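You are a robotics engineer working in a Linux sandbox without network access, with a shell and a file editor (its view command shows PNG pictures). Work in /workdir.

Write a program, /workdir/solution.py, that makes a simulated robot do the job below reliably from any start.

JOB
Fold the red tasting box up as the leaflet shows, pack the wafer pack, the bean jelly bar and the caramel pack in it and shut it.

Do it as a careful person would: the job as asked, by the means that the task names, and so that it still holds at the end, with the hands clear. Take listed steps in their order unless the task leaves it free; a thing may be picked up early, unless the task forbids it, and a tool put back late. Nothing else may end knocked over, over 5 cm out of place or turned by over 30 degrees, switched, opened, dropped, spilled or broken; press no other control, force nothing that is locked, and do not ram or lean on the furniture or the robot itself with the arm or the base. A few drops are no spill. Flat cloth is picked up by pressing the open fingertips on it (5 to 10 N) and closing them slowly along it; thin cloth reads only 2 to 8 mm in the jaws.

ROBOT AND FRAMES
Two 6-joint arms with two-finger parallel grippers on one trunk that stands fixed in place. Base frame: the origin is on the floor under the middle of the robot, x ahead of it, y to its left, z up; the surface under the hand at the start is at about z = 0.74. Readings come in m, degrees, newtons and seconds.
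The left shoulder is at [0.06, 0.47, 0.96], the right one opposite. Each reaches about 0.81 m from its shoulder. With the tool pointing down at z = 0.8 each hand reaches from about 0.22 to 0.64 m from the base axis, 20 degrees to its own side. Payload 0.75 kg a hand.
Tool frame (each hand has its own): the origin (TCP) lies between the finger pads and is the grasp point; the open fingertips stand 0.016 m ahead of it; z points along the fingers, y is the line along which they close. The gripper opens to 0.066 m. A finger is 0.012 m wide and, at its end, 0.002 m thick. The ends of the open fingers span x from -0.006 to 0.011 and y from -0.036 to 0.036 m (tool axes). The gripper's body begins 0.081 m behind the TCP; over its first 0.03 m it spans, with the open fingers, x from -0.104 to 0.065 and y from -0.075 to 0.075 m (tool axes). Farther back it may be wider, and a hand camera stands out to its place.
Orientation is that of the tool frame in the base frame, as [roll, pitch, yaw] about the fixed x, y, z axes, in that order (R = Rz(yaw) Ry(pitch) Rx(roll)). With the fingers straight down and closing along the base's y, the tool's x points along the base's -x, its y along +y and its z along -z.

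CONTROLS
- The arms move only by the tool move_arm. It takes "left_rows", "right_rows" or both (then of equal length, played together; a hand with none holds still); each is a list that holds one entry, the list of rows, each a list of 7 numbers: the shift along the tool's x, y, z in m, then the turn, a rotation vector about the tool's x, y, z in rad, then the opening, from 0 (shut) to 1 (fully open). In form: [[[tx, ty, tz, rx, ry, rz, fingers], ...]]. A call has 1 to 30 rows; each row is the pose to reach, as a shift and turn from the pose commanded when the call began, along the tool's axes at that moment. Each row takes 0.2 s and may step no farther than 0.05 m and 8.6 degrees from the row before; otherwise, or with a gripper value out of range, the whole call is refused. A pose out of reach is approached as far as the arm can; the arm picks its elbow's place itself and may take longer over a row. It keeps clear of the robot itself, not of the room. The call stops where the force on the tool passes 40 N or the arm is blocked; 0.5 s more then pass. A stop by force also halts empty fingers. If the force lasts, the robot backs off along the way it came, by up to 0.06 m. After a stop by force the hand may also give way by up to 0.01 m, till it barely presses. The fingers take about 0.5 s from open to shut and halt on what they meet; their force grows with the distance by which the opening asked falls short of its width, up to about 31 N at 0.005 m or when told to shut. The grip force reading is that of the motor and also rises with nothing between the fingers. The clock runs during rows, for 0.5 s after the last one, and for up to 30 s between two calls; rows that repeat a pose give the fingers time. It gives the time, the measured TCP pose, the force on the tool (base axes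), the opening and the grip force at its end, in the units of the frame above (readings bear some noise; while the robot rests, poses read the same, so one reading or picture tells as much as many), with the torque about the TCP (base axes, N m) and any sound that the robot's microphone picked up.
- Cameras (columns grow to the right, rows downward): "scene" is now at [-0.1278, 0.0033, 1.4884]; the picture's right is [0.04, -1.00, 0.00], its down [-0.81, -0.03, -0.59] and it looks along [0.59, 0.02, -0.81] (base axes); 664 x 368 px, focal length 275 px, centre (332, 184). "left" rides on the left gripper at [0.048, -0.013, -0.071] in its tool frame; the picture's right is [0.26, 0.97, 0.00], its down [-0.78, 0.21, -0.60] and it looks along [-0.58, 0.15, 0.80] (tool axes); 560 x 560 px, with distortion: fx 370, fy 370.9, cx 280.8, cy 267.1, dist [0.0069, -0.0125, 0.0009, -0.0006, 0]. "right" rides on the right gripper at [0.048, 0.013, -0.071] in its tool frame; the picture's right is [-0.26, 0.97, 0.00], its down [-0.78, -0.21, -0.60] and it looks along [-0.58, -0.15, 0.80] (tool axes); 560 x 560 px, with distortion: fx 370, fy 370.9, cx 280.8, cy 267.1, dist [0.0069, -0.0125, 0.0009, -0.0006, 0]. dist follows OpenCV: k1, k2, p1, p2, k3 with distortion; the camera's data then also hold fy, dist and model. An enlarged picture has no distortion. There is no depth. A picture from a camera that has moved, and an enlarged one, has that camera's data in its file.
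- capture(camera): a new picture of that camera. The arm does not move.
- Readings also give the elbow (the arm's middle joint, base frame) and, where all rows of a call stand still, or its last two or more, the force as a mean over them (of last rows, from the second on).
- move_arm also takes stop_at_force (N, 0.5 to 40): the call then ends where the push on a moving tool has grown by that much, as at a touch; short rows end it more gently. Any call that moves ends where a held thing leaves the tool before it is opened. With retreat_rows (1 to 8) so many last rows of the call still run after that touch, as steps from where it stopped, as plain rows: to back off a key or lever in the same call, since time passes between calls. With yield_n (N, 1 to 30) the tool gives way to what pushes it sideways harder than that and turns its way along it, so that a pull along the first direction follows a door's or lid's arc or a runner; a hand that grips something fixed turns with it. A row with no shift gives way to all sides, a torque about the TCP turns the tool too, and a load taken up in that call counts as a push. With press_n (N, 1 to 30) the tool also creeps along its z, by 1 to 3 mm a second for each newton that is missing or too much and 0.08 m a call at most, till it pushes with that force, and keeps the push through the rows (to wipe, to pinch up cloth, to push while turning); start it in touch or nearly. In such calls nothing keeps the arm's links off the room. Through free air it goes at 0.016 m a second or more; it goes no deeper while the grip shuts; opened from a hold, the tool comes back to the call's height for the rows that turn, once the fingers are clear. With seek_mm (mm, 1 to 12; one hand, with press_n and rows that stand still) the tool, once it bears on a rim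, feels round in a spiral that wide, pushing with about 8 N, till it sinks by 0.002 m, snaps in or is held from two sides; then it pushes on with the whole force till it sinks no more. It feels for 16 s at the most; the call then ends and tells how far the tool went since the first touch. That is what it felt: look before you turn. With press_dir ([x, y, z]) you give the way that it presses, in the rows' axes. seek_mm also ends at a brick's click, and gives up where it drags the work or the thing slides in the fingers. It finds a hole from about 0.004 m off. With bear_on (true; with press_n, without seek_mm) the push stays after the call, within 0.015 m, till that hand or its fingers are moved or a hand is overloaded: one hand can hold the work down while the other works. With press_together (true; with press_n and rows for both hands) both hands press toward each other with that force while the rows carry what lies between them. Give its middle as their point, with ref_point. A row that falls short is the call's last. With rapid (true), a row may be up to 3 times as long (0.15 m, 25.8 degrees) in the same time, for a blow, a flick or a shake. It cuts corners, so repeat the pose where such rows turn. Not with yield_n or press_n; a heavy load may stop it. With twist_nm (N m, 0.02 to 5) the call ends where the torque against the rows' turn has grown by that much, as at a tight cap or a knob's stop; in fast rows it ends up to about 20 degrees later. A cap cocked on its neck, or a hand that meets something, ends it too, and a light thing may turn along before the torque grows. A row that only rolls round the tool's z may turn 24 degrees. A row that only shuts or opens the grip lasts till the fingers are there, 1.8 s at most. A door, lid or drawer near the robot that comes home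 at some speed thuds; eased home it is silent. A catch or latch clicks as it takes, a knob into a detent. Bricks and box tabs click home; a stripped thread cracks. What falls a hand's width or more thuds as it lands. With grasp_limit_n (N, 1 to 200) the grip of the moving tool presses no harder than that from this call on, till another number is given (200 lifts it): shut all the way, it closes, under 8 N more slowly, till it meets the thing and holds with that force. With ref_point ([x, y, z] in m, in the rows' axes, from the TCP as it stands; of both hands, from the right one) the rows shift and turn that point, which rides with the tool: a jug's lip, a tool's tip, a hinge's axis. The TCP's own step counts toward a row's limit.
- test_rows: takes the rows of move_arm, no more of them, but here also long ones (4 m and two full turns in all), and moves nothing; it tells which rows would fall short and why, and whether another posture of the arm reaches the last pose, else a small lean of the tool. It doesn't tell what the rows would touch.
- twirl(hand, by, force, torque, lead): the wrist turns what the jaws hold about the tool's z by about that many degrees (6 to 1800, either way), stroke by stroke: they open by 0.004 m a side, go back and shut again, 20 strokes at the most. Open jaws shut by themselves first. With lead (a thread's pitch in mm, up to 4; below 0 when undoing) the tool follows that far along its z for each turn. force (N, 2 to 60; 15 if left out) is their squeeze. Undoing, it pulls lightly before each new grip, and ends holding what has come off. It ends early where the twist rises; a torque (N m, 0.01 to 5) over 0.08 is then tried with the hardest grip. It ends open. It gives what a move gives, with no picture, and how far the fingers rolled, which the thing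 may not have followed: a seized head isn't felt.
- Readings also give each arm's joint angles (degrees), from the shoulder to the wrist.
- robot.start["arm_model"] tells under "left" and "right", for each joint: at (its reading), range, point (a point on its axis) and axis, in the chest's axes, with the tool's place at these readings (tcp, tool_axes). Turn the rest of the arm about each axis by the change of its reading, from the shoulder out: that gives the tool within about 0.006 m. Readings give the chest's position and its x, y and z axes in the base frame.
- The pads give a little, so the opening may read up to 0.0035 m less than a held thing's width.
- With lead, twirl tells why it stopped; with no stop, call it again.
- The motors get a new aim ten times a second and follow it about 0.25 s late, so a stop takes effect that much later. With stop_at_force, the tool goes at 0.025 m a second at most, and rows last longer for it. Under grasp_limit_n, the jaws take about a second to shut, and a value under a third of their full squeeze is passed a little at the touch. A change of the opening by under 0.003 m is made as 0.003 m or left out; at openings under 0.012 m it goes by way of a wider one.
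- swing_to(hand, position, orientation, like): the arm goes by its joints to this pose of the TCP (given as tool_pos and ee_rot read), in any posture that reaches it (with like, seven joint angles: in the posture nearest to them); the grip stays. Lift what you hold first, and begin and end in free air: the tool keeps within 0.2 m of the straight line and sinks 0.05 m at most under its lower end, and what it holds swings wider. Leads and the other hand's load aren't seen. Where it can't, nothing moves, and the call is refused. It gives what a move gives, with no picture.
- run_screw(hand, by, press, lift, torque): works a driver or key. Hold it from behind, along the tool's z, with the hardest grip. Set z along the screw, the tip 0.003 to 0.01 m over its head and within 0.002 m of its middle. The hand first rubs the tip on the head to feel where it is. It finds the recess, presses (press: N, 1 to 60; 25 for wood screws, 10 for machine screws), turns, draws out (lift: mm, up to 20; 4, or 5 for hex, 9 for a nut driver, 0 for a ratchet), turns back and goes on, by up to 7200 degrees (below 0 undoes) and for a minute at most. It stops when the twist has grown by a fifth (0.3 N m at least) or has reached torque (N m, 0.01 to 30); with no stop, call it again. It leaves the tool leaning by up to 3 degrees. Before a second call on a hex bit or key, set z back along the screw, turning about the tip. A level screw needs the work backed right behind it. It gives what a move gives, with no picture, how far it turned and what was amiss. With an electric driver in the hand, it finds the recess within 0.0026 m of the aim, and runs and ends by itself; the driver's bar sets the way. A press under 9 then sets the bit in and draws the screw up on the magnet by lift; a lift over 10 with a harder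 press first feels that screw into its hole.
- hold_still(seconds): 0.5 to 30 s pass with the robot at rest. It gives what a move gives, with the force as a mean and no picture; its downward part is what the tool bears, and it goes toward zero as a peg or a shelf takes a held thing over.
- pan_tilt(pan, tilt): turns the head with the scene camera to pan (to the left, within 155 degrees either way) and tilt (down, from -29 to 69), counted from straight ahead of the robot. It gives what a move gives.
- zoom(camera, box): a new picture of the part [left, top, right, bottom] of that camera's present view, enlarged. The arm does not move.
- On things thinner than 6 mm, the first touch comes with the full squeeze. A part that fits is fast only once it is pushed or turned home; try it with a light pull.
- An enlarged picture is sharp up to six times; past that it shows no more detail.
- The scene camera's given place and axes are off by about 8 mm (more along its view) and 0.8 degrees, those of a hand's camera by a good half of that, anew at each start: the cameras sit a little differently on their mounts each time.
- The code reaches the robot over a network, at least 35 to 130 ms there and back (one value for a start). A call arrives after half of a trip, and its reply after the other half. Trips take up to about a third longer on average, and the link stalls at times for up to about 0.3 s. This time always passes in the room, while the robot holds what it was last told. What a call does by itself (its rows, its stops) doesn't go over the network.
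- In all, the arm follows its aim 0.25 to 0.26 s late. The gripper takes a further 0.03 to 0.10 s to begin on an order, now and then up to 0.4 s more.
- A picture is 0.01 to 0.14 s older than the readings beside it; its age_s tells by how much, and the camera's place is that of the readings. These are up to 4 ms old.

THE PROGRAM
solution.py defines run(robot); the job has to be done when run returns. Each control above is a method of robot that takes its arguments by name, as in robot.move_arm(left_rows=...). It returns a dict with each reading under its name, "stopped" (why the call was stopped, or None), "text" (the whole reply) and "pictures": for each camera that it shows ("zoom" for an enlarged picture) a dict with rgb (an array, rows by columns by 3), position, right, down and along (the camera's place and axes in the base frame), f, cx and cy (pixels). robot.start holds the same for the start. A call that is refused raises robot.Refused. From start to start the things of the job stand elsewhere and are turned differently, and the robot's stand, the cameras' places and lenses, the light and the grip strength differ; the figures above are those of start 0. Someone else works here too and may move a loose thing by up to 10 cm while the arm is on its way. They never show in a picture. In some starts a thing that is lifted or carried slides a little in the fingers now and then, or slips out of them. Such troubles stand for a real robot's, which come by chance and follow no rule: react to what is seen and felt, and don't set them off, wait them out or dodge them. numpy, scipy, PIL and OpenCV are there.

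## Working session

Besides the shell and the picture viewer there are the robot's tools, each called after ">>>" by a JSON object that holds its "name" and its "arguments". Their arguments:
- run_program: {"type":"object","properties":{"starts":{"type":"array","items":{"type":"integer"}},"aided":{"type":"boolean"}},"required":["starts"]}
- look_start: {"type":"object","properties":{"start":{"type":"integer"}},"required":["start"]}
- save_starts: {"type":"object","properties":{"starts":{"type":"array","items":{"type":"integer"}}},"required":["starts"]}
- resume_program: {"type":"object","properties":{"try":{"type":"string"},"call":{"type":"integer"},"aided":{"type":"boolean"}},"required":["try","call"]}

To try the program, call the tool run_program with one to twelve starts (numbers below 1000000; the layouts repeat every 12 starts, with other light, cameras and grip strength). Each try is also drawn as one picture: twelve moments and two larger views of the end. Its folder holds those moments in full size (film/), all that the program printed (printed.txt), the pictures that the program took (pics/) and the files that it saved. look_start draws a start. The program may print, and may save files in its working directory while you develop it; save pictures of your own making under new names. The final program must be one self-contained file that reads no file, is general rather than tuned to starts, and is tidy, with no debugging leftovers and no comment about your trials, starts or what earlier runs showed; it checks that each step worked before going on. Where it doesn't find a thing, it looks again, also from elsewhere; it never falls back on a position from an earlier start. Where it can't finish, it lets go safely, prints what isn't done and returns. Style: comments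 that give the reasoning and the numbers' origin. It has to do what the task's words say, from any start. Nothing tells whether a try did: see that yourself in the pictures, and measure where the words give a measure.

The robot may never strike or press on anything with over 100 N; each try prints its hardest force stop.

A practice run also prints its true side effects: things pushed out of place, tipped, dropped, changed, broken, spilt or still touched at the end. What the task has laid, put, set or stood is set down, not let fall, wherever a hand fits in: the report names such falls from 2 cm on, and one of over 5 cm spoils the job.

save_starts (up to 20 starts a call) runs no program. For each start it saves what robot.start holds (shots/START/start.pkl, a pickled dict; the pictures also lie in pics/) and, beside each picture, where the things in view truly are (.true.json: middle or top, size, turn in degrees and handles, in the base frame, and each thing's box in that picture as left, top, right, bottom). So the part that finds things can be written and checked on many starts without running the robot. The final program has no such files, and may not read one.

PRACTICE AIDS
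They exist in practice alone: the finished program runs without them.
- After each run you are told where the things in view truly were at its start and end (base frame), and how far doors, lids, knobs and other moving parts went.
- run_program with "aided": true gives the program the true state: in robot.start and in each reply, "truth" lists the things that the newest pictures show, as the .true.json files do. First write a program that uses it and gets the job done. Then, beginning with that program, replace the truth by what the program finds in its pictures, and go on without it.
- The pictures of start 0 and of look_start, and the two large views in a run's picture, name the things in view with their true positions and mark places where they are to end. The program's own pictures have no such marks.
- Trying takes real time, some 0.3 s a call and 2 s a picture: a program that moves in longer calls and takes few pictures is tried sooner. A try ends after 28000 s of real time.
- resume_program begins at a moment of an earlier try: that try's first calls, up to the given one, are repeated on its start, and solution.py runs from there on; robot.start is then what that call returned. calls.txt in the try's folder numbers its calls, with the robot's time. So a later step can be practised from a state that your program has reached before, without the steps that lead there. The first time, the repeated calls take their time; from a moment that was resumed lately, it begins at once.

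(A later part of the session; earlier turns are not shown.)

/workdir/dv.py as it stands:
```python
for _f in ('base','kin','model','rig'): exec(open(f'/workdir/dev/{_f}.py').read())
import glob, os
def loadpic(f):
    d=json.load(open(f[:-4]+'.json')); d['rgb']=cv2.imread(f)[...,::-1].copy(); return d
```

```bash
cd /workdir && cat dev/base.py dev/kin.py dev/model.py dev/hull.py dev/rig.py dev/c5.py dev/e8.py mk dry.py
```

```text
import numpy as np, json, pickle
import cv2
from scipy.spatial.transform import Rotation as Rot
np.set_printoptions(precision=4, suppress=True, linewidth=200)
HANDS=('left','right'); DRY=False
def unit(v):
    v=np.asarray(v,float); return v/np.linalg.norm(v)
def frame(z,y):
    z=unit(z); y=np.asarray(y,float); y=unit(y-z*(y@z))
    return np.column_stack([np.cross(y,z),y,z])
def rotv(v): return cv2.Rodrigues(np.asarray(v,float))[0]
def logr(R): return Rot.from_matrix(R).as_rotvec()
DOWN=frame([0,0,-1],[0,1,0])
# ---- arm kinematics (canonical joints: left arm's 1st, 4th, 6th negated) ----
SH={'left':np.array([0.06,0.47,0.96]),'right':np.array([0.06,-0.47,0.96])}
SIGN={'left':np.array([-1,1,1,-1,1,-1.]),'right':np.ones(6)}
QLO=np.radians([-175,-104,2,-175,-105,-175]); QHI=np.radians([175,70,178,175,126,175])
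L_UP,OFF_UP,L_FORE,L_TOOL=0.30594,np.radians(11.31),0.300,0.1997
R_TOOL=np.array([[0,0,1.],[0,1,0],[-1,0,0]])
def rx(a): c,s=np.cos(a),np.sin(a); return np.array([[1,0,0],[0,c,-s],[0,s,c]])
def ry(a): c,s=np.cos(a),np.sin(a); return np.array([[c,0,s],[0,1,0],[-s,0,c]])
def rz(a): c,s=np.cos(a),np.sin(a); return np.array([[c,-s,0],[s,c,0],[0,0,1]])
def chain(h,q):
    A=rz(q[0]); el=SH[h]+A@ry(q[1]+OFF_UP)@np.array([0,0,L_UP])
    B=A@ry(q[1]+q[2]-np.pi/2); wr=el+L_FORE*B[:,0]
    C=B@rx(q[3]); D=C@ry(q[4]); E=D@rx(q[5])
    return wr+L_TOOL*E[:,0],E@R_TOOL,np.array([SH[h],SH[h],el,wr,wr,wr]),np.array([[0,0,1.],A[:,1],A[:,1],B[:,0],C[:,1],D[:,0]])
def fk(h,q): return chain(h,q)[:2]
def ik(h,p,R,near=None):
    w=p-L_TOOL*R[:,2]-SH[h]; q1=np.arctan2(w[1],w[0]); r=np.hypot(w[0],w[1]); d=np.linalg.norm(w)
    c=(L_UP**2+d*d-L_FORE**2)/(2*L_UP*d)
    if abs(c)>1: return None
    up=np.arctan2(r,w[2])-np.arccos(c)
    pitch=np.arctan2(L_UP*np.cos(up)-w[2],r-L_UP*np.sin(up))
    q2=up-OFF_UP; q3=pitch-q2+np.pi/2
    M=(rz(q1)@ry(pitch)).T@R@R_TOOL.T
    q5=np.arccos(np.clip(M[0,0],-1,1)); q4=np.arctan2(M[1,0],-M[2,0]); q6=np.arctan2(M[0,1],M[0,2])
    q=np.array([q1,q2,q3,q4,q5,q6])
    if near is not None:
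        alt=np.array([q1,q2,q3,q4-np.pi*np.sign(q4),-q5,q6-np.pi*np.sign(q6)])
        if np.abs(alt-near).sum()<np.abs(q-near).sum(): q=alt
    return q
def joints(r,h):
    return np.radians(np.delete(np.array(r[h+'_joint angles'],float),2))*SIGN[h]
def like(h,q): return [float(x) for x in np.insert(np.degrees(q*SIGN[h]),2,0)]
# ---- box model (mm in the flat blank's frame) ----
T2=0.0015
def _mirror(half): return half+[(-u,v) for u,v in half[::-1]]
def _flip(poly): return [(-u,v) for u,v in poly[::-1]]
_SIDE=[(91.5,-78.2),(140.8,-78.2),(140.8,78.2),(91.5,78.2)]
_BEAR=[(95,78.2),(138.8,78.2),(138.8,113.3),(129,133.3),(95,133.3)]
_FEAR=[(95,-78.2),(95,-137.8),(129,-137.8),(138.8,-118.5),(138.8,-78.2)]
_WING=[(87.1,136.7),(94.6,138),(103.5,143.3),(111.6,152.7),(120.5,166.7),(128,181),(128,260.3),(87.1,276.3)]
# name: parent, hinge point, hinge axis, outline (counter-clockwise from above)
PANELS={
 'floor':(None,None,None,_mirror([(91.5,-81.5),(91.5,81.5)])),
 'far':('floor',(91.5,0),(0,-1,0),_SIDE),
 'near':('floor',(-91.5,0),(0,1,0),_flip(_SIDE)),
 'far_b':('far',(0,78.2),(1,0,0),_BEAR),
 'near_b':('near',(0,78.2),(1,0,0),_flip(_BEAR)),
 'far_f':('far',(0,-78.2),(-1,0,0),_FEAR),
 'near_f':('near',(0,-78.2),(-1,0,0),_flip(_FEAR)),
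 'front':('floor',(0,-81.5),(-1,0,0),_mirror([(93,-130.6),(93,-81.5)])),
 'rim':('front',(0,-130.6),(-1,0,0),_mirror([(89.3,-137.5),(89.3,-130.6)])),
 'inner':('rim',(0,-137.5),(-1,0,0),_mirror([(32.5,-183.8),(34.5,-186.6),(66.5,-186.6),(68.5,-183.8),(86.5,-183.8),(89,-137.5)])),
 'back':('floor',(0,81.5),(1,0,0),_mirror([(92,81.5),(92,130.6)])),
 'lid':('back',(0,130.6),(1,0,0),_mirror([(87.4,130.6),(87.4,283.6)])),
 'far_w':('lid',(87.1,0),(0,-1,0),_WING),
 'near_w':('lid',(-87.1,0),(0,1,0),_flip(_WING)),
 'flap':('lid',(0,283.6),(1,0,0),_mirror([(82.3,283.6),(70.6,324)])),
}
HINGES=[n for n in PANELS if n!='floor']
def panel_frames(R0,p0,ang):
    out={'floor':(R0,p0)}
    for n in HINGES:
        par,pt,ax,_=PANELS[n]; R,p=out[par]
        H=rotv(np.array(ax,float)*np.radians(ang.get(n,0.0))); c=np.array([pt[0],pt[1],0])/1000
        out[n]=(R@H,p+R@(c-H@c))
    return out
class Cam:
    def __init__(s,pic):
        s.p=np.array(pic['position'],float); M=np.array([pic['right'],pic['down'],pic['along']],float).T
        u,_,vt=np.linalg.svd(M); s.R=u@vt
        s.fx=pic['f']; s.fy=pic.get('fy',pic['f']); s.cx=pic['cx']; s.cy=pic['cy']; s.dist=pic.get('dist'); s.rgb=pic.get('rgb')
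    def project(s,P,R=None,p=None):
        Q=(np.asarray(P)-(s.p if p is None else p))@(s.R if R is None else R)
        z=np.maximum(Q[...,2],1e-3); x=Q[...,0]/z; y=Q[...,1]/z
        if s.dist is not None:
            k1,k2,p1,p2,k3=s.dist; r2=np.minimum(x*x+y*y,2.0); k=1+r2*(k1+r2*(k2+r2*k3))
            x,y=x*k+2*p1*x*y+p2*(r2+2*x*x),y*k+p1*(r2+2*y*y)+2*p2*x*y
        return np.stack([s.cx+s.fx*x-0.5,s.cy+s.fy*y-0.5],-1)
from scipy.spatial import ConvexHull
def _block(x0,x1,y0,y1,z0,z1): return [(x,y,z) for x in(x0,x1) for y in(y0,y1) for z in(z0,z1)]
def _solid(corners,pitch=6.0):
    V=np.array(corners,float); H=ConvexHull(V); P=[V]
    for i,j in {tuple(sorted((t[k],t[k-1]))) for t in H.simplices for k in range(3)}:
        P.append(np.linspace(V[i],V[j],2+int(np.linalg.norm(V[i]-V[j])/pitch))[1:-1])
    return np.unique(H.equations.round(6),axis=0)/[1,1,1,1000],np.vstack(P)/1000
BODY={'rail':_solid(_block(-22,22,-76,76,-103,-72),10),'wrist':_solid(_block(-40,30,-35,35,-215,-85),14),
      'housing':_solid(_block(-118,-40,-27,27,-145,-95),12),'camera':_solid(_block(22,63,-27,27,-92,-69),10)}
FINGER=_solid(_block(-6,6,0,2.5,16,16)+_block(-22,22,5,27,-35,-35)+_block(-29,29,7,28,-72,-55))
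def hand_parts(p,R,w):
    out={n:(R,p,*b) for n,b in BODY.items()}
    out['f+']=(R,p+R[:,1]*w/2,*FINGER); out['f-']=(R*[1,-1,1],p-R[:,1]*w/2,*FINGER)
    return out
def gap_to(part,P):
    R,p,E,_=part; return (((P-p)@R)@E[:,:3].T+E[:,3]).max(1).min()
def points_of(part): R,p,_,P=part; return P@R.T+p
def hands_gap(A,B):
    PA=np.vstack([points_of(x) for x in A.values()]); PB=np.vstack([points_of(x) for x in B.values()])
    return min(min(gap_to(x,PB) for x in A.values()),min(gap_to(x,PA) for x in B.values()))
def room_gap(A):
    P=np.vstack([points_of(x) for n,x in A.items() if n[0]!='f'])
    return (P[:,2]-0.743).min(),np.maximum(P[:,0]-0.18,P[:,2]-0.846).min()
def _sheet(poly,pitch=5.0):
    V=np.array(poly,float); P=[np.linspace(a,b,2+int(np.linalg.norm(a-b)/2.5)) for a,b in zip(V,np.roll(V,1,0))]
    G=np.mgrid[V[:,0].min():V[:,0].max():pitch,V[:,1].min():V[:,1].max():pitch].reshape(2,-1).T
    P.append(G[[cv2.pointPolygonTest(V.astype(np.float32),(float(x),float(y)),False)>0 for x,y in G]])
    P=np.vstack(P); return np.column_stack([P,np.zeros(len(P))])/1000
SHEETS={n:_sheet(x[3]) for n,x in PANELS.items()}
def card_gaps(A,frames,names=None):
    out={}
    for n in names or frames:
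        R,p=frames[n]; P=SHEETS[n]@R.T+p
        for k,x in A.items(): out[k,n]=gap_to(x,P)-T2
    return out
FRICTION=np.radians([0.2,0.68,0.44,0.12,0.12,0.18])
STIFF=np.array([60,265,227,15,37,10.])
TIP=0.016; GAP=0.066
def sag(h,q):
    p,R,pts,ax=chain(h,q); G=np.array([0,0,-1.]); hand=0.55*R[:,2]-0.12*R[:,0]
    out=np.zeros(6)
    out[1]=2.55*ax[1]@np.cross(pts[3]-pts[1],G)+0.15*ax[1]@np.cross(hand,G)
    out[2]=1.5*ax[2]@np.cross(pts[3]-pts[2],G)+0.15*ax[2]@np.cross(hand,G)
    out[3]=1.1*ax[3]@np.cross(hand,G); out[4]=0.9*ax[4]@np.cross(hand,G); out[5]=0.1*ax[5]@np.cross(R[:,0],G)
    return np.radians(out)
class Arm:
    def __init__(s,h):
        s.h=h; s.cal=np.zeros(18); s.grip=1.0; s.fric=np.zeros(6); s.trim=np.zeros(6); s.force=np.zeros(3); s.push=np.zeros(6); s.at=0.0; s.width=None
    def true(s,q,cal=None):
        c=s.cal if cal is None else cal
        p,R=fk(s.h,q+np.radians(c[:6])); B=rotv(np.radians(c[9:12]))
        return SH[s.h]+B@(p-SH[s.h])+c[6:9]/1000,B@R
    def solve(s,p,R,near,strict=True):
        B=rotv(np.radians(s.cal[9:12])); dq=np.radians(s.cal[:6])
        q=ik(s.h,SH[s.h]+B.T@(p-s.cal[6:9]/1000-SH[s.h]),B.T@R,None if near is None else near+dq)
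        if not strict: return None if q is None else q-dq
        if q is None or np.any(q-dq<QLO) or np.any(q-dq>QHI): raise ValueError(f'{s.h} cannot reach {p} {None if q is None else np.degrees(q)}')
        return q-dq
    def within(s,p,R,near):
        tip=p+TIP*R[:,2]; axis=unit(np.cross(R[:,2],tip-SH[s.h]))
        for lean in range(40):
            L=rotv(axis*np.radians(lean))@R; q=s.solve(tip-TIP*L[:,2],L,near,False)
            if q is not None and q[1]<np.radians(67) and q[2]>np.radians(24):
                if np.any(q<QLO) or np.any(q>QHI): break
                return q,lean
        raise ValueError(f'{s.h} hand cannot reach {p}')
    def plan(s,poses,most=6):
        best=None
        for flip in (1,-1):
            try:
                q,worst=s.within(*poses[0][:2],None)
                if flip<0: q=s.within(*poses[0][:2],np.array([*q[:3],q[3]-np.pi*np.sign(q[3]),-q[4],q[5]-np.pi*np.sign(q[5])]))[0]
                Q=[q]
                for (p0,R0,*_),(p,R,*_) in zip(poses,poses[1:]):
                    w=logr(R0.T@R); n=1+int(np.linalg.norm(w)/0.15+np.linalg.norm(p-p0)/0.05)
                    for j in range(1,n+1): q,lean=s.within(p0+(p-p0)*j/n,R0@rotv(w*j/n),Q[-1]); Q.append(q); worst=max(worst,lean)
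            except ValueError: continue
            Q=np.array(Q); room=np.degrees(np.minimum(Q-QLO,QHI-Q).min(0))
            if worst>most or np.abs(np.diff(Q,axis=0)).max(initial=0)>1: continue
            cost=worst**2+np.sum(np.maximum(0,np.array([10,10,15,20,15,15])-room)**2)/10+np.maximum(0,25-np.degrees(np.abs(Q[:,4]).min()))**2/10+np.degrees(np.abs(Q[:,[3,5]]).max(0)).sum()/50
            if best is None or cost<best[0]: best=(cost,Q[0])
        return best
class Rig:
    def __init__(s,robot):
        s.robot=robot; s.r=robot.start; s.arm={h:Arm(h) for h in HANDS}; s.n=0; s.log=[]; s.last=robot.start
        for h,a in s.arm.items():
            a.q=s.q(h); a.cmd=s.read(h); a.goal=a.true(a.q)
    def call(s,name,**k):
        r=getattr(s.robot,name)(**k); s.n+=1
        if 'left_tool_pos' in r: s.r=r
        if r.get('stopped'): print('STOPPED',s.n,r['stopped'])
        for kk in r:
            if 'sound' in kk or 'hear' in kk or 'reach' in kk: print('NOTE',s.n,kk,r[kk])
        s.log.append((s.n,name,{h:(a.cmd,a.q.copy()) for h,a in s.arm.items()},{a:b for a,b in r.items() if a!='pictures'}))
        s.last=r
        if any('reach' in kk for kk in r): s.save(); raise ValueError('out of reach')
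        return r
    def read(s,h):
        return np.array(s.r[h+'_tool_pos']),Rot.from_euler('xyz',s.r[h+'_ee_rot'],degrees=True).as_matrix()
    def q(s,h): return joints(s.r,h)
    def pose(s,h):
        q=s.q(h); p,R=s.arm[h].true(q)
        return p+s.read(h)[0]-fk(h,q)[0],R
    def swing(s,h,p,R,near=None):
        a=s.arm[h]; q=a.within(np.array(p,float),R,near)[0]
        a.fric=FRICTION*np.clip((q-s.q(h))/FRICTION,-1,1); a.q=q; a.goal=(np.array(p,float),R); a.trim[:]=0
        qc=q-sag(h,q)+a.fric; a.cmd=fk(h,qc)
        return s.call('swing_to',hand=h,position=a.cmd[0].tolist(),orientation=Rot.from_matrix(a.cmd[1]).as_euler('xyz',degrees=True).tolist(),like=like(h,qc))
    def move(s,paths,step=0.025,turn=6.0,**k):
        hs=list(paths); seq={h:[] for h in hs}
        for i in range(len(paths[hs[0]])):
            n=1
            for h in hs:
                p,R,g=paths[h][i][:3]; a=s.arm[h]
                n=max(n,int(np.ceil(np.linalg.norm(p-a.goal[0])/step-1e-6)),int(np.ceil(np.degrees(np.linalg.norm(logr(a.goal[1].T@R)))/turn-1e-6)))
            for h in hs:
                a=s.arm[h]; p,R,g=paths[h][i][:3]; F0=a.force; F=np.array(paths[h][i][3],float) if len(paths[h][i])>3 else F0; p0,R0=a.goal; g0=a.grip; w=logr(R0.T@R)
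                if g is None: g=g0
                for j in range(1,n+1):
                    q=a.within(p0+(p-p0)*j/n,R0@rotv(w*j/n),a.q)[0]
                    a.fric=np.clip(a.fric+4*(q-a.q),-FRICTION,FRICTION); a.q=q
                    pp,RR,pts,ax=chain(h,q); push=np.cross(ax,pp+TIP*RR[:,2]+a.at*GAP/2*(a.width or g0+(g-g0)*j/n)*RR[:,1]-pts)@(F0+(F-F0)*j/n)/STIFF
                    a.fric=np.clip(a.fric+2*(push-a.push),-FRICTION,FRICTION); a.push=push
                    seq[h].append((*fk(h,q-sag(h,q)+a.fric+a.trim+push),g0+(g-g0)*j/n))
                a.goal=(np.array(p,float),R); a.grip=g; a.force=F
        fine={h:[(*s.arm[h].cmd,seq[h][0][2])] for h in hs}
        for row in zip(*seq.values()):
            steps=[(fine[h][-1],x,logr(fine[h][-1][1].T@x[1])) for h,x in zip(hs,row)]
            n=1+int(max(max(np.linalg.norm(b[0]-a[0])/0.048,np.degrees(np.linalg.norm(w))/8.4) for a,b,w in steps))
            for h,(a,b,w) in zip(hs,steps): fine[h]+=[(a[0]+(b[0]-a[0])*j/n,a[1]@rotv(w*j/n),a[2]+(b[2]-a[2])*j/n) for j in range(1,n+1)]
        seq={h:x[1:] for h,x in fine.items()}
        for i in range(0,len(seq[hs[0]]),30):
            rows={}
            for h in hs:
                p0,R0=s.arm[h].cmd; part=seq[h][i:i+30]
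                rows[h+'_rows']=[[[*map(float,R0.T@(p-p0)),*map(float,logr(R0.T@R)),float(np.clip(g,0,1))] for p,R,g in part]]
                s.arm[h].cmd=part[-1][:2]
            r=s.call('move_arm',**rows,**k)
            if r['stopped']:
                for h in hs:
                    a=s.arm[h]; a.cmd=s.read(h); a.q=s.q(h); a.goal=s.pose(h); a.force=np.zeros(3); a.push=np.zeros(6); a.fric=np.zeros(6)
                break
        return r
    def go(s,h,p,R=None,g=None,F=None,**k):
        return s.move({h:[(np.array(p,float),s.arm[h].goal[1] if R is None else R,g,s.arm[h].force if F is None else F)]},**k)
    def settle(s,h,gain=1.0):
        a=s.arm[h]; p,R=s.read(h); a.trim=np.clip(a.trim+gain*(a.q-ik(h,p,R,a.q)),-0.03,0.03)
    def show(s,h,tag=''):
        p,R=s.pose(h); pc,Rc=s.arm[h].goal
        print(s.n,tag,h[0],'e',*np.round((p-pc)*1000,1),'r',*np.round(np.degrees(logr(Rc.T@R))).astype(int),'F',*np.round(s.r[h+'_contact_force']).astype(int),'w',round(s.r[h+'_grip_width']*1000,1),s.r[h+'_gripper_force'],s.truth())
    def truth(s):
        out=''
        for t in s.last.get('truth',[]):
            if t['name']=='red tasting box': out=f"B{t['centre'][0]*1000:.0f},{t['centre'][1]*1000:.0f},{t['centre'][2]*1000-741:.0f},{t['yaw']:.0f},t{t['tilt']}"+out
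            if 'now' in t and abs(t['now'])>1.5: out+=f" {t['name'][16:].replace('left','N').replace('right','F')}={t['now']:.0f}"
        return out
    def zoom_at(s,cam,P,half):
        d=np.asarray(P)-cam['position']; z=d@cam['along']
        x=cam['cx']+cam['f']*(d@cam['right'])/z; y=cam['cy']+cam['f']*(d@cam['down'])/z
        w=half*cam['f']/z; hh=w*368/664
        return s.call('zoom',camera='scene',box=[float(x-w),float(y-hh),float(x+w),float(y+hh)])['pictures']['zoom']
    def save(s): pickle.dump(s.log,open('log.pkl','wb'))
CAL={'left':[-0.72, 0.24, -0.3, 1.45, 0.29, -1.12, 1.64, 0.32, 0.23, -0.03, -0.1, -0.02, 2.59, 3.42, -2.89, 0.25, -0.11, -0.08],
'right':[-0.19, 0.7, -0.29, 1.3, -1.72, 0.39, -6.89, -2.85, -1.16, 0.37, -0.69, -0.01, -0.59, -0.75, -2.34, 0.17, -0.34, 0.02]}
def run(robot):
    J=resumed(robot,near=89,far=89,near_b=83,near_f=90,far_b=85,far_f=90,front=90,rim=81,inner=98); g=J.g
    try:
        for name,top in (('near_w',156),('far_w',156),('flap',168)):
            fold_lid_part(J,name,top); see(J)
            if DRY: J.box.ang[name]=95
    finally: g.save()
#!/bin/bash
cd /workdir/dev; cat base.py kin.py model.py hull.py rig.py "$@" > ../solution.py; python3 -m py_compile ../solution.py
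# dry run of solution.py against a kinematic mock: python3 dry.py START [RUN CALL]
import sys,pickle,json,glob,copy,numpy as np,runpy,os
S=runpy.run_path('solution.py')
from scipy.spatial.transform import Rotation as Rot
class Mock:
    class Refused(Exception): pass
    def __init__(s,start,run=None,call=None):
        s.start=pickle.load(open(f'shots/{start}/start.pkl','rb'))
        s.start['truth']=json.load(open(f'shots/{start}/pics/000_scene.true.json'))['things']
        if run:
            for e in pickle.load(open(glob.glob(f'runs/{run}_*')[0]+'/log.pkl','rb')):
                if e[0]<=int(call): s.start.update(e[3])
        s.r=dict(s.start); s.q={h:S['joints'](s.r,h) for h in S['HANDS']}; s.cmd={h:S['fk'](h,s.q[h]) for h in s.q}; s.m={h:[] for h in s.q}
    def put(s,h,p,R,near,g=None):
        q=S['ik'](h,p,R,near); assert q is not None,(h,p)
        if np.abs(q-near).max()>0.5: print('JUMP',h,np.degrees(near).round(),np.degrees(q).round())
        s.cmd[h]=(p,R); s.q[h]=q; s.m[h].append(np.degrees(q)); qq=q+S['sag'](h,q); p,R=S['fk'](h,qq)
        s.r[h+'_tool_pos']=list(p); s.r[h+'_ee_rot']=list(Rot.from_matrix(R).as_euler('xyz',degrees=True)); s.r[h+'_joint angles']=S['like'](h,qq)
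        if g is not None: s.r[h+'_grip_width']=g*0.066
    bad={}
    def out(s): s.r['stopped']=None; return dict(s.r)
    def swing_to(s,hand,position,orientation,like):
        s.put(hand,np.array(position),Rot.from_euler('xyz',orientation,degrees=True).as_matrix(),np.radians(np.delete(like,2))*S['SIGN'][hand]); return s.out()
    def move_arm(s,**k):
        for h in s.q:
            if h+'_rows' in k:
                p0,R0=s.cmd[h]; last=np.zeros(3); lr=np.eye(3); assert len(k[h+'_rows'][0])<=30
                for r in k[h+'_rows'][0]:
                    r=np.array(r); M=S['rotv'](r[3:6]); f=3 if k.get('rapid') else 1
                    assert np.linalg.norm(r[:3]-last)<=0.05*f,'step'; assert np.degrees(np.linalg.norm(S['logr'](lr.T@M)))<=8.6*f,'turn'
                    last,lr=r[:3],M; s.put(h,p0+R0@r[:3],R0@M,s.q[h],r[6])
        return s.out()
    def __getattr__(s,n):
        def f(**k):
            o=s.out(); o['pictures']=dict(s.start['pictures'],zoom=s.start['pictures']['scene']); return o
        return f
m=Mock(*sys.argv[1:]); S['run'].__globals__['DRY']=True
_move=S['Rig'].move
def move(g,paths,**k):
    last={h:(*g.arm[h].goal,g.arm[h].grip) for h in S['HANDS']}
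    for i in range(len(next(iter(paths.values())))):
        new={h:paths[h][i][:3] if h in paths else last[h] for h in last}
        for f in (0.5,1):
            A={}
            for h in last:
                (p0,R0,g0),(p,R,g1)=last[h],new[h]; w=g.arm[h].width or (g0 if g1 is None else g0+(g1-g0)*f)
                A[h]=S['hand_parts'](p0+(p-p0)*f,R0@S['rotv'](S['logr'](R0.T@R)*f),w*0.066)
            v={'hands':S['hands_gap'](*A.values())}
            for h in paths: v['table '+h],v['plate '+h]=S['room_gap'](A[h])
            for kk,x in v.items():
                if x<0.008: key=(g.n+1,kk); m.bad[key]=min(m.bad.get(key,99),round(x*1000))
        last={h:(x[0],x[1],last[h][2] if x[2] is None else x[2]) for h,x in new.items()}
    return _move(g,paths,**k)
S['Rig'].move=move
os.chdir('/tmp')
import io,contextlib
buf=io.StringIO()
try:
    with contextlib.redirect_stdout(buf): S['run'](m)
finally:
    print('\n'.join(l for l in buf.getvalue().splitlines() if 'JUMP' in l or 'PLAN' in l)[:1500])
    print('tight',m.bad)
    for h in m.m:
        if m.m[h]: print(h,'min',np.min(m.m[h],0).round(),'max',np.max(m.m[h],0).round())
print('dry ok')
```

```bash
cd /workdir && cat cal2.py cal3.py cal4.py dev/e2.py; ls runs; ls start0 start0/pics shots shots/0 shots/0/pics; cat shots/0/pics/*scene.true.json | head -c 3000
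```

```text
exec(open('dv.py').read())
from scipy.optimize import least_squares
from scipy import ndimage as ndi
S=4; M=np.zeros((800*S,500*S),'u1'); O=np.array([250,330])
for n,(a,b,c,poly) in PANELS.items(): cv2.fillPoly(M,[np.round(((np.array(poly)+O)*S-0.5)*16).astype('i4')],1,shift=4)
for sg in(1,-1): cv2.fillPoly(M,[np.round((np.array([(32*sg,-72.7),(69*sg,-72.7),(69*sg,-77.7),(32*sg,-77.7)])+O)*S).astype('i4')],0)
sd=((ndi.distance_transform_edt(1-M)-ndi.distance_transform_edt(M))/S).astype('f4')
def rays(cam,px):
    K=np.array([[cam.fx,0,cam.cx-0.5],[0,cam.fy,cam.cy-0.5],[0,0,1]])
    xy=cv2.undistortPoints(px[:,None].astype('f8'),K,None if cam.dist is None else np.array(cam.dist,float))[:,0]
    return np.c_[xy,np.ones(len(xy))]
out=[]
for st,yaw,c in ((0,1.94,(0.473,-0.003)),(5,-6.1,(0.399,0.015)),(11,-0.5,(0.374,0.034))):
  R0=rz(np.radians(yaw)); p0=np.array([*c,0.7415])
  log=pickle.load(open(f'runs/004_start{st}/log.pkl','rb'))
  caps=[(i,l) for i,l in enumerate(log) if l[1]=='capture']
  fs=sorted(glob.glob(f'runs/004_start{st}/pics/*_[lr]*.png'))[2:]
  for f,(i,l) in zip(fs,caps):
    cam=Cam(loadpic(f)); im=cv2.GaussianBlur(cam.rgb.astype('f4'),(0,0),0.8); h=f.split('_')[-1][:-4]
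    red=(im[...,0]-im[...,1])/(im.sum(2)+20); lev=np.median(red[red>0.15]); m=(red>0.42*lev).astype('u1')
    dark=cv2.morphologyEx(((im.max(2)<75)&(m==0)).astype('u1'),cv2.MORPH_OPEN,np.ones((9,9))); dark=cv2.dilate(dark,np.ones((15,15)))
    cs,_=cv2.findContours(m,cv2.RETR_LIST,cv2.CHAIN_APPROX_NONE); px=np.vstack([c[:,0] for c in cs if len(c)>60])
    px=px[(dark[px[:,1],px[:,0]]==0)&(px.min(1)>3)&(px.max(1)<556)].astype(float)
    gy,gx=np.mgrid[4:560:8,4:560:8]; gp=np.c_[gx.ravel(),gy.ravel()]; gp=gp[(dark[gp[:,1],gp[:,0]]==0)]; lab=m[gp[:,1],gp[:,0]]*2.0-1
    r=log[i-1][3]; tp=np.array(r[h+'_tool_pos']); tR=Rot.from_euler('xyz',r[h+'_ee_rot'],degrees=True).as_matrix()
    E=rays(cam,px); G=rays(cam,gp)
    def look(x,ry_):
        D=rotv(x[3:]); p=tp+x[:3]+D@(cam.p-tp); d=ry_@(D@cam.R).T; t=(0.743-p[2])/np.minimum(d[:,2],-0.05)
        q=((p+d*t[:,None])-p0)@R0
        return ndi.map_coordinates(sd,[(q[:,1]*1000+O[1])*S-0.5,(q[:,0]*1000+O[0])*S-0.5],order=1,mode='nearest').astype('f8')*0.37/np.abs(t)
    def jac(fn):
        return lambda x: np.column_stack([(fn(x+d)-fn(x-d))/2/d.sum() for d in np.diag([2e-4]*3+[1e-3]*3)])
    coarse=lambda x: np.r_[np.maximum(look(x,G)*lab,0),x[:3]*200,x[3:]*60]
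    res=lambda x: np.r_[look(x,E),x[:3]*30,x[3:]*6]
    x=least_squares(coarse,np.zeros(6),jac(coarse),loss='cauchy',f_scale=15,x_scale=[.01]*3+[.05]*3).x
    for sc in (5,1.5): s=least_squares(res,x,jac(res),loss='cauchy',f_scale=sc,x_scale=[.01]*3+[.05]*3); x=s.x
    e=res(x); J=jac(res)(x)*(abs(e)<2)[:,None]; H=J.T@J/20
    D=rotv(x[3:]); out.append(dict(st=st,h=h,f=f,q=joints(r,h),qc=ik(h,*log[i-1][2][h],joints(r,h)),tp=tp,tR=tR,x=x,H=H,cp=cam.p,cR=cam.R,med=np.median(abs(e))))
    if st==0: print(st,h,np.round(np.degrees(joints(r,h))),'dp',np.round(x[:3]*1000,1),'drot',np.round(np.degrees(x[3:]),1),'med',np.round(np.median(abs(e)),2),'sd',np.round(np.sqrt(np.diag(np.linalg.inv(H)))[:3].max()*1000,1))
pickle.dump(out,open('cal2.pkl','wb'))
exec(open('dv.py').read())
from scipy.optimize import least_squares
np.set_printoptions(precision=1)
out=[o for o in pickle.load(open('cal2.pkl','rb')) if o['med']<1.2 and np.linalg.norm(o['x'][:3])<0.06]
def grav(h,q):
    p,R,pts,ax=chain(h,q); wr=pts[3]; el=pts[2]
    ms=[(0.8,(SH[h]+el)/2,2),(0.7,(el+wr)/2,3),(0.9,wr+0.09*R[:,2]-0.01*R[:,0],6)]
    return np.array([sum(ax[j]@np.cross(c-pts[j],[0,0,-9.81*m]) for m,c,k in ms if j<k) for j in range(6)])
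for mode in ('off','off+cam','off+cam+grav','off+cam+grav+base','off+cam+grav+base+gain'):
  print('==',mode)
  for st in (0,5,11):
    for h in HANDS:
        D=[o for o in out if o['st']==st and o['h']==h]
        for o in D: o['g']=grav(h,o['q'])
        pri=np.r_[[3]*6,[4 if 'cam' in mode else 1e-3]*3,[.5 if 'cam' in mode else 1e-3]*3,np.array([1e-3,.3,.5,2,2,1e-3])*(1 if 'grav' in mode else 1e-3),[3 if 'base' in mode else .5]*3,[.5 if 'base' in mode else .1]*3,[1 if 'gain' in mode else 1e-3]*6]
        def errs(y):
            y=y*pri; E=[]
            for o in D:
                p0,R0=fk(h,o['q']); p,R=fk(h,o['q']+np.radians(y[:6]+y[12:18]*o['g']+y[24:30]*o['q']))
                B=rotv(np.radians(y[21:24])); p=SH[h]+B@(p-SH[h])+y[18:21]/1000; R=B@R
                Dm=R@rotv(np.radians(y[9:12]))@R0.T
                cp=o['tp']+(p-p0)+R@R0.T@(o['cp']-o['tp'])+R@y[6:9]/1000
                E.append(np.r_[cp-Dm@(o['cp']-o['tp'])-o['tp'],logr(Dm)]-o['x'])
            return np.array(E)
        def res(y):
            E=errs(y); return np.r_[(E[:,:3]/0.001).ravel(),(E[:,3:]/np.radians(0.3)).ravel(),y]
        s=least_squares(res,np.zeros(30),loss='soft_l1',f_scale=2); E=errs(s.x); y=s.x*pri
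        print(st,h,len(D),'rms',np.sqrt((E[:,:3]**2).mean(0))*1000,np.degrees(np.sqrt((E[:,3:]**2).mean(0))),*( ('off',y[:6],'cam',y[6:12],'g',y[13:17].round(2).tolist(),'b',y[18:24]) if mode in('off+cam+grav','off+cam+grav+base') else ()),*(('gain',y[24:]) if 'gain' in mode else ()))
exec(open('dv.py').read())
from scipy.optimize import least_squares
np.set_printoptions(precision=1)
out=[o for o in pickle.load(open('cal2.pkl','rb')) if o['med']<1.2 and np.linalg.norm(o['x'][:3])<0.06]
def grav(h,q):
    p,R,pts,ax=chain(h,q); wr=pts[3]; el=pts[2]
    ms=[(0.8,(SH[h]+el)/2,2),(0.7,(el+wr)/2,3),(0.9,wr+0.09*R[:,2]-0.01*R[:,0],6)]
    return np.array([sum(ax[j]@np.cross(c-pts[j],[0,0,-9.81*m]) for m,c,k in ms if j<k) for j in range(6)])
for mode in ('off+cam+base',):
  print('==',mode)
  for st in (0,5,11):
    for h in HANDS:
        D=[o for o in out if o['st']==st and o['h']==h]
        for o in D: o['g']=grav(h,o['q'])
        pri=np.r_[[3]*6,[4 if 'cam' in mode else 1e-3]*3,[.5 if 'cam' in mode else 1e-3]*3,np.array([1e-3,.3,.5,2,2,1e-3])*(1 if 'grav' in mode else 1e-3),[3 if 'base' in mode else .5]*3,[.5 if 'base' in mode else .1]*3,[1 if 'gain' in mode else 1e-3]*6]
        def errs(y):
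            y=y*pri; E=[]
            for o in D:
                p0,R0=fk(h,o['q']); p,R=fk(h,o['q']+np.radians(y[:6]+y[12:18]*o['g']+y[24:30]*o['q']))
                B=rotv(np.radians(y[21:24])); p=SH[h]+B@(p-SH[h])+y[18:21]/1000; R=B@R
                Dm=R@rotv(np.radians(y[9:12]))@R0.T
                cp=o['tp']+(p-p0)+R@R0.T@(o['cp']-o['tp'])+R@y[6:9]/1000
                E.append(np.r_[cp-Dm@(o['cp']-o['tp'])-o['tp'],logr(Dm)]-o['x'])
            return np.array(E)
        def res(y):
            E=errs(y); return np.r_[(E[:,:3]/0.001).ravel(),(E[:,3:]/np.radians(0.3)).ravel(),y]
        s=least_squares(res,np.zeros(30),loss='soft_l1',f_scale=2); E=errs(s.x); y=s.x*pri
        print(st,h,np.round(y[:6],2).tolist()+np.round(y[18:24],2).tolist()+np.round(y[6:12],2).tolist())
def run(robot):
    g=Rig(robot); cam=robot.start['pictures']['scene']; rng=np.random.default_rng(1)
    T={t['name']:t for t in robot.start['truth']}; b=T['red tasting box']; c=np.array(b['centre']); B=rz(np.radians(b['yaw']))
    home={'left':[0.33,0.50,1.0],'right':[0.30,-0.45,1.0]}
    for h in HANDS: g.swing(h,home[h],DOWN)
    g.zoom_at(cam,c+B@[0,0.07,0],0.31)
    for h,sg in (('right',-1),('left',1)):
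        qs=[]
        while len(qs)<18:
            q=np.radians([rng.uniform(-75,-20)*sg,rng.uniform(-10,50),rng.uniform(40,120),rng.uniform(-70,70),rng.uniform(25,100),rng.uniform(-170,170)])
            p,R=fk(h,q)
            if not(0.82<p[2]<0.97 and R[2,2]<-0.7 and p[0]<0.53): continue
            cp=p+R@[0.048,-0.013*sg,-0.071]; d=R@unit([-0.36,0.1*sg,0.93]); 
            if d[2]>-0.7: continue
            hit=B.T@(cp+d*(0.742-cp[2])/d[2]-c)
            if abs(hit[0])<0.09 and -0.13<hit[1]<0.25: qs.append(q)
        qs.sort(key=lambda q:q[5])
        for q in qs:
            try: g.swing(h,*fk(h,q),like=like(h,q))
            except robot.Refused as e: print(e); continue
            g.call('hold_still',seconds=0.5); g.call('capture',camera=h)
        g.swing(h,home[h],DOWN)
    g.save()
002_start0
003_start0
004_start0
004_start11
004_start5
005_start5
006_start5
007_start5
008_start5
009_start5
010_start5
011_start5
012_start0
013_start5
014_start5
015_start5
016_start5
017_start5
018_start5
019_start5
020_start5
021_start5
022_start5
023_start5
024_start5
025_start5
026_start5
027_start5
028_start5
029_start5
030_start5
031_start5
032_start5
033_start5
034_start5
035_start5
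036_start5
037_start5
038_start5
039_start5
040_start5
041_start5
042_start5
043_start5
044_start5
shots:
0
1
10
11
2
3
4
5
6
7
8
9

shots/0:
pics
start.pkl

shots/0/pics:
000_left.json
000_left.png
000_left.true.json
000_right.json
000_right.png
000_right.true.json
000_scene.json
000_scene.png
000_scene.true.json

start0:
pics

start0/pics:
000_left.json
000_left.png
000_right.json
000_right.png
000_scene.json
000_scene.png
{"time_s": 0.0, "things": [{"name": "red tasting box", "centre": [0.473, -0.003, 0.741], "size": [0.183, 0.163, 0.003], "yaw": 2.0, "tilt": 0, "foot_top_z": [0.74, 0.743], "box": [316, 151, 366, 194]}, {"name": "wafer pack", "centre": [0.492, -0.274, 0.75], "size": [0.125, 0.046, 0.021], "yaw": -8.0, "tilt": 0, "foot_top_z": [0.74, 0.761], "box": [412, 152, 428, 185]}, {"name": "red tasting box inside", "top": [0.473, -0.001, 0.743], "size": [0.156, 0.126], "yaw": 2.0}, {"name": "bean jelly bar", "centre": [0.348, -0.263, 0.75], "size": [0.11, 0.034, 0.02], "yaw": 17.0, "tilt": 0, "foot_top_z": [0.74, 0.76], "box": [410, 186, 437, 220]}, {"name": "caramel pack", "centre": [0.549, 0.433, 0.749], "size": [0.085, 0.044, 0.019], "yaw": -29.0, "tilt": 0, "foot_top_z": [0.74, 0.759], "box": [208, 139, 235, 162]}, {"name": "red tasting box left lid wing", "centre": [0.36, 0.204, 0.741], "handles": [[0.346, 0.215, 0.741]], "moves": "turns", "axis": [-0.03, 1.0, 0.0], "pivot": [0.379, 0.201, 0.741], "now": 0.0, "shut_open": [90.0, 0.0], "box": [257, 192, 299, 203]}, {"name": "red tasting box left back ear", "centre": [0.353, 0.099, 0.741], "handles": [[0.363, 0.12, 0.741]], "moves": "turns", "axis": [1.0, 0.03, 0.0], "pivot": [0.353, 0.071, 0.741], "now": 0.0, "shut_open": [90.0, 0.0], "box": [299, 194, 317, 206]}, {"name": "red tasting box lid", "centre": [0.466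, 0.204, 0.741], "moves": "turns", "axis": [1.0, 0.03, 0.0], "pivot": [0.469, 0.127, 0.741], "now": 0.0, "shut_open": [90.0, 0.0], "box": [254, 152, 305, 192]}, {"name": "red tasting box back wall", "centre": [0.469, 0.103, 0.741], "moves": "turns", "axis": [1.0, 0.03, 0.0], "pivot": [0.47, 0.078, 0.741], "now": -0.0, "shut_open": [90.0, 0.0], "box": [301, 151, 318, 193]}, {"name": "red tasting box lid flap", "centre": [0.463, 0.3, 0.741], "handles": [[0.463, 0.313, 0.741]], "moves": "turns", "axis": [1.0, 0.03, 0.0], "pivot": [0.464, 0.28, 0.741], "now": 0.0, "shut_open": [90.0, 0.0], "box": [243, 153, 263, 191]}, {"name": "red tasting box left side", "centre": [0.356, -0.007, 0.741], "moves": "turns", "axis": [-0.03, 1.0, 0.0], "pivot": [0.381, -0.006, 0.741], "now": 0.0, "shut_open": [90.0, 0.0], "box": [316, 193, 366, 207]}, {"name": "red tasting box right lid wing", "centre": [0.572, 0.21, 0.741], "handles": [[0.586, 0.222, 0.741]], "moves": "turns", "axis": [0.03, -1.0, 0.0], "pivot": [0.553, 0.207, 0.741], "now": 0.0, "shut_open": [90.0, 0.0], "box": [265, 144, 303, 152]}, {"name": "red tasting box right back ear", "centre": [0.585, 0.106, 0.741], "handles": [[0.58, 0.127, 0.741]], "moves": "turns", "axis": [1.0, 0.03, 0.0], "pivot": [0.587, 0.079, 0.741], "now": 0.0, "shut_open": [90.0, 0.0], "box": [304, 142, 320, 151]}, {"name": "red tasting box left front ear", "centre": [0.36, -0.114, 0.741], "handles": [[0.371, -0.137, 0.741]], "moves": "turns", "axis": [-1.0, -0.03, 0.0], "pivot": [0.358, -0.085, 0.741], "now": -0.0, "shut_open": [90.0, 0.0], "box": [365, 194, 385, 206]}, {"name": "r
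```

```bash
cd /workdir; ls runs/042_start5 runs/042_start5/* runs/002_start0/pics runs/003_start0/pics pics; cat dv.py mont.py; cat dev/e9.py; tail -30 runs/031_start5/printed.txt
```

```text
runs/042_start5/calls.txt
runs/042_start5/film.png
runs/042_start5/log.pkl
runs/042_start5/printed.txt
runs/042_start5/solution.py

pics:
all_scene.png
leaf.png
m.png
m2.png
rect.png

runs/002_start0/pics:
000_left.json
000_left.png
000_right.json
000_right.png
000_scene.json
000_scene.png
003_scene.json
003_scene.png
004_zoom.json
004_zoom.png
005_zoom.json
005_zoom.png
006_zoom.json
006_zoom.png
007_zoom.json
007_zoom.png
008_zoom.json
008_zoom.png
010_left.json
010_left.png

runs/003_start0/pics:
000_left.json
000_left.png
000_right.json
000_right.png
000_scene.json
000_scene.png
003_zoom.json
003_zoom.png
004_zoom.json
004_zoom.png
005_zoom.json
005_zoom.png
009_zoom.json
009_zoom.png
010_right.json
010_right.png
013_zoom.json
013_zoom.png
014_right.json
014_right.png
018_zoom.json
018_zoom.png
019_right.json
019_right.png
022_zoom.json
022_zoom.png
023_right.json
023_right.png
028_right.json
028_right.png
031_right.json
031_right.png
033_right.json
033_right.png
036_right.json
036_right.png
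038_right.json
038_right.png
042_left.json
042_left.png
044_left.json
044_left.png
047_left.json
047_left.png
049_left.json
049_left.png
052_left.json
052_left.png

runs/042_start5:
calls.txt
film
film.png
log.pkl
pics
printed.txt
solution.py

runs/042_start5/film:
00_512s.png
01_512s.png
02_512s.png
03_512s.png
04_512s.png
05_512s.png
06_540s.png
07_540s.png
08_540s.png
09_540s.png
10_552s.png
11_552s.png

runs/042_start5/pics:
318_zoom.json
318_zoom.png
319_scene.json
319_scene.png
324_zoom.json
324_zoom.png
351_zoom.json
351_zoom.png
for _f in ('base','kin','model','rig'): exec(open(f'/workdir/dev/{_f}.py').read())
import glob, os
def loadpic(f):
    d=json.load(open(f[:-4]+'.json')); d['rgb']=cv2.imread(f)[...,::-1].copy(); return d
import sys, cv2, numpy as np
# usage: mont.py out cols scale files...
out,cols,sc=sys.argv[1],int(sys.argv[2]),float(sys.argv[3])
ims=[]
for f in sys.argv[4:]:
    im=cv2.imread(f); im=cv2.resize(im,None,fx=sc,fy=sc,interpolation=cv2.INTER_AREA if sc<1 else cv2.INTER_CUBIC)
    cv2.putText(im,f.split('/')[-1][:-4],(4,14),0,0.45,(0,255,255),1); ims.append(im)
H=max(i.shape[0] for i in ims); W=max(i.shape[1] for i in ims)
rows=(len(ims)+cols-1)//cols
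M=np.zeros((rows*H,cols*W,3),np.uint8)
for k,i in enumerate(ims): M[k//cols*H:k//cols*H+i.shape[0],k%cols*W:k%cols*W+i.shape[1]]=i
cv2.imwrite(out,M)
class Stop(Exception): pass
def run(robot):
    import sys
    J=Job(robot); costs=[]
    def enter(*ways): costs.append(round(sum(w.cost for w in ways))); raise Stop
    J.enter=enter
    for x,y,yaw in ((.372,.01,0),(.36,.01,0),(.36,0,0),(.372,0,-8),(.372,0,8),(.35,0.0,0),(.385,0.0,0)):
        costs.clear()
        for f,ang in ((lambda:fold_side(J,'far'),dict(near=86)),*[((lambda e=e:fold_ear(J,e)),dict(near=86,far=86,**{k:85 for k in done})) for e,done in (('near_b',()),('far_b',('near_b',)),('near_f',('near_b','far_b')),('far_f',('near_b','far_b','near_f')))]):
            J.box=Box(); J.box.p=np.array([x,y,0.7415]); J.box.R=rz(np.radians(yaw)); J.box.ang.update(ang)
            try: f()
            except Stop: pass
            except ValueError: costs.append(None)
        print(x,y,yaw,costs,file=sys.stderr)
6 SEE 408,19,-1.5 
PLAN left 1.2  z [ 0.   0.4 -0.9] x [-1.  0.  0.]
PLAN right 2.0 (0, 0, 10) z [ 0.   0.2 -1. ] x [-0.  -1.  -0.2]
PLAN gap 33
push r-0.5 ov2.6 f 5.2 0.1 -0.1 -0.0 t81.2
1 r-0.5 ov2.9 f 3.6 0.4 0.4 0.6 t82.0
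2 r-0.5 ov2.7 f 4.0 1.0 1.8 0.6 t82.8
4 r-0.5 ov2.6 f 5.0 2.0 4.5 0.6 t83.7
7 r-0.4 ov2.0 f 4.1 3.7 8.2 1.1 t84.5
11 r-0.5 ov2.4 f 4.2 6.2 13.3 2.4 t85.5
16 r-0.2 ov2.0 f 3.6 8.3 20.8 3.2 t86.5
22 r0.1 ov1.8 f 2.2 7.6 34.4 3.2 t87.5
28 r-55.9 ov-144.1 f 0.1 0.0 8.3 3.2 t88.7
down r7.1 ov-53.7 f 0.1 0.0 8.3 1.1 t91.2
26 SEE 410,23,-2.0 near=72 near_b=-4 near_f=-4 lid=9
PLAN right 1.4  z [-0.  -0.4 -0.9] x [-1.  0.  0.]
PLAN left 6.8 (0, np.float64(40.0), 20) z [-0.  -0.3 -0.9] x [-0.  -0.9  0.3]
PLAN gap 29
push r-0.0 ov2.4 f 5.7 0.0 -0.1 0.1 t107.5
2 r-0.0 ov2.6 f 4.3 1.1 0.9 0.9 t108.3
4 r-0.1 ov2.4 f 4.0 1.2 2.5 2.6 t109.2
7 r0.5 ov2.3 f 3.2 3.2 4.4 4.1 t110.0
11 r0.3 ov2.3 f 3.0 4.3 8.8 7.9 t111.0
16 r-24.8 ov-30.6 f 0.0 0.7 -0.7 -0.4 t111.9
22 r-27.0 ov-41.2 f 0.0 0.7 -0.7 -0.4 t112.7
28 r-33.6 ov-51.6 f 0.0 0.7 -0.7 -0.4 t113.5
down r5.9 ov-45.0 f 0.1 0.7 -0.7 -0.4 t115.5
45 SEE 410,23,-1.8 near=72 near_b=-4 near_f=-4 lid=9
```

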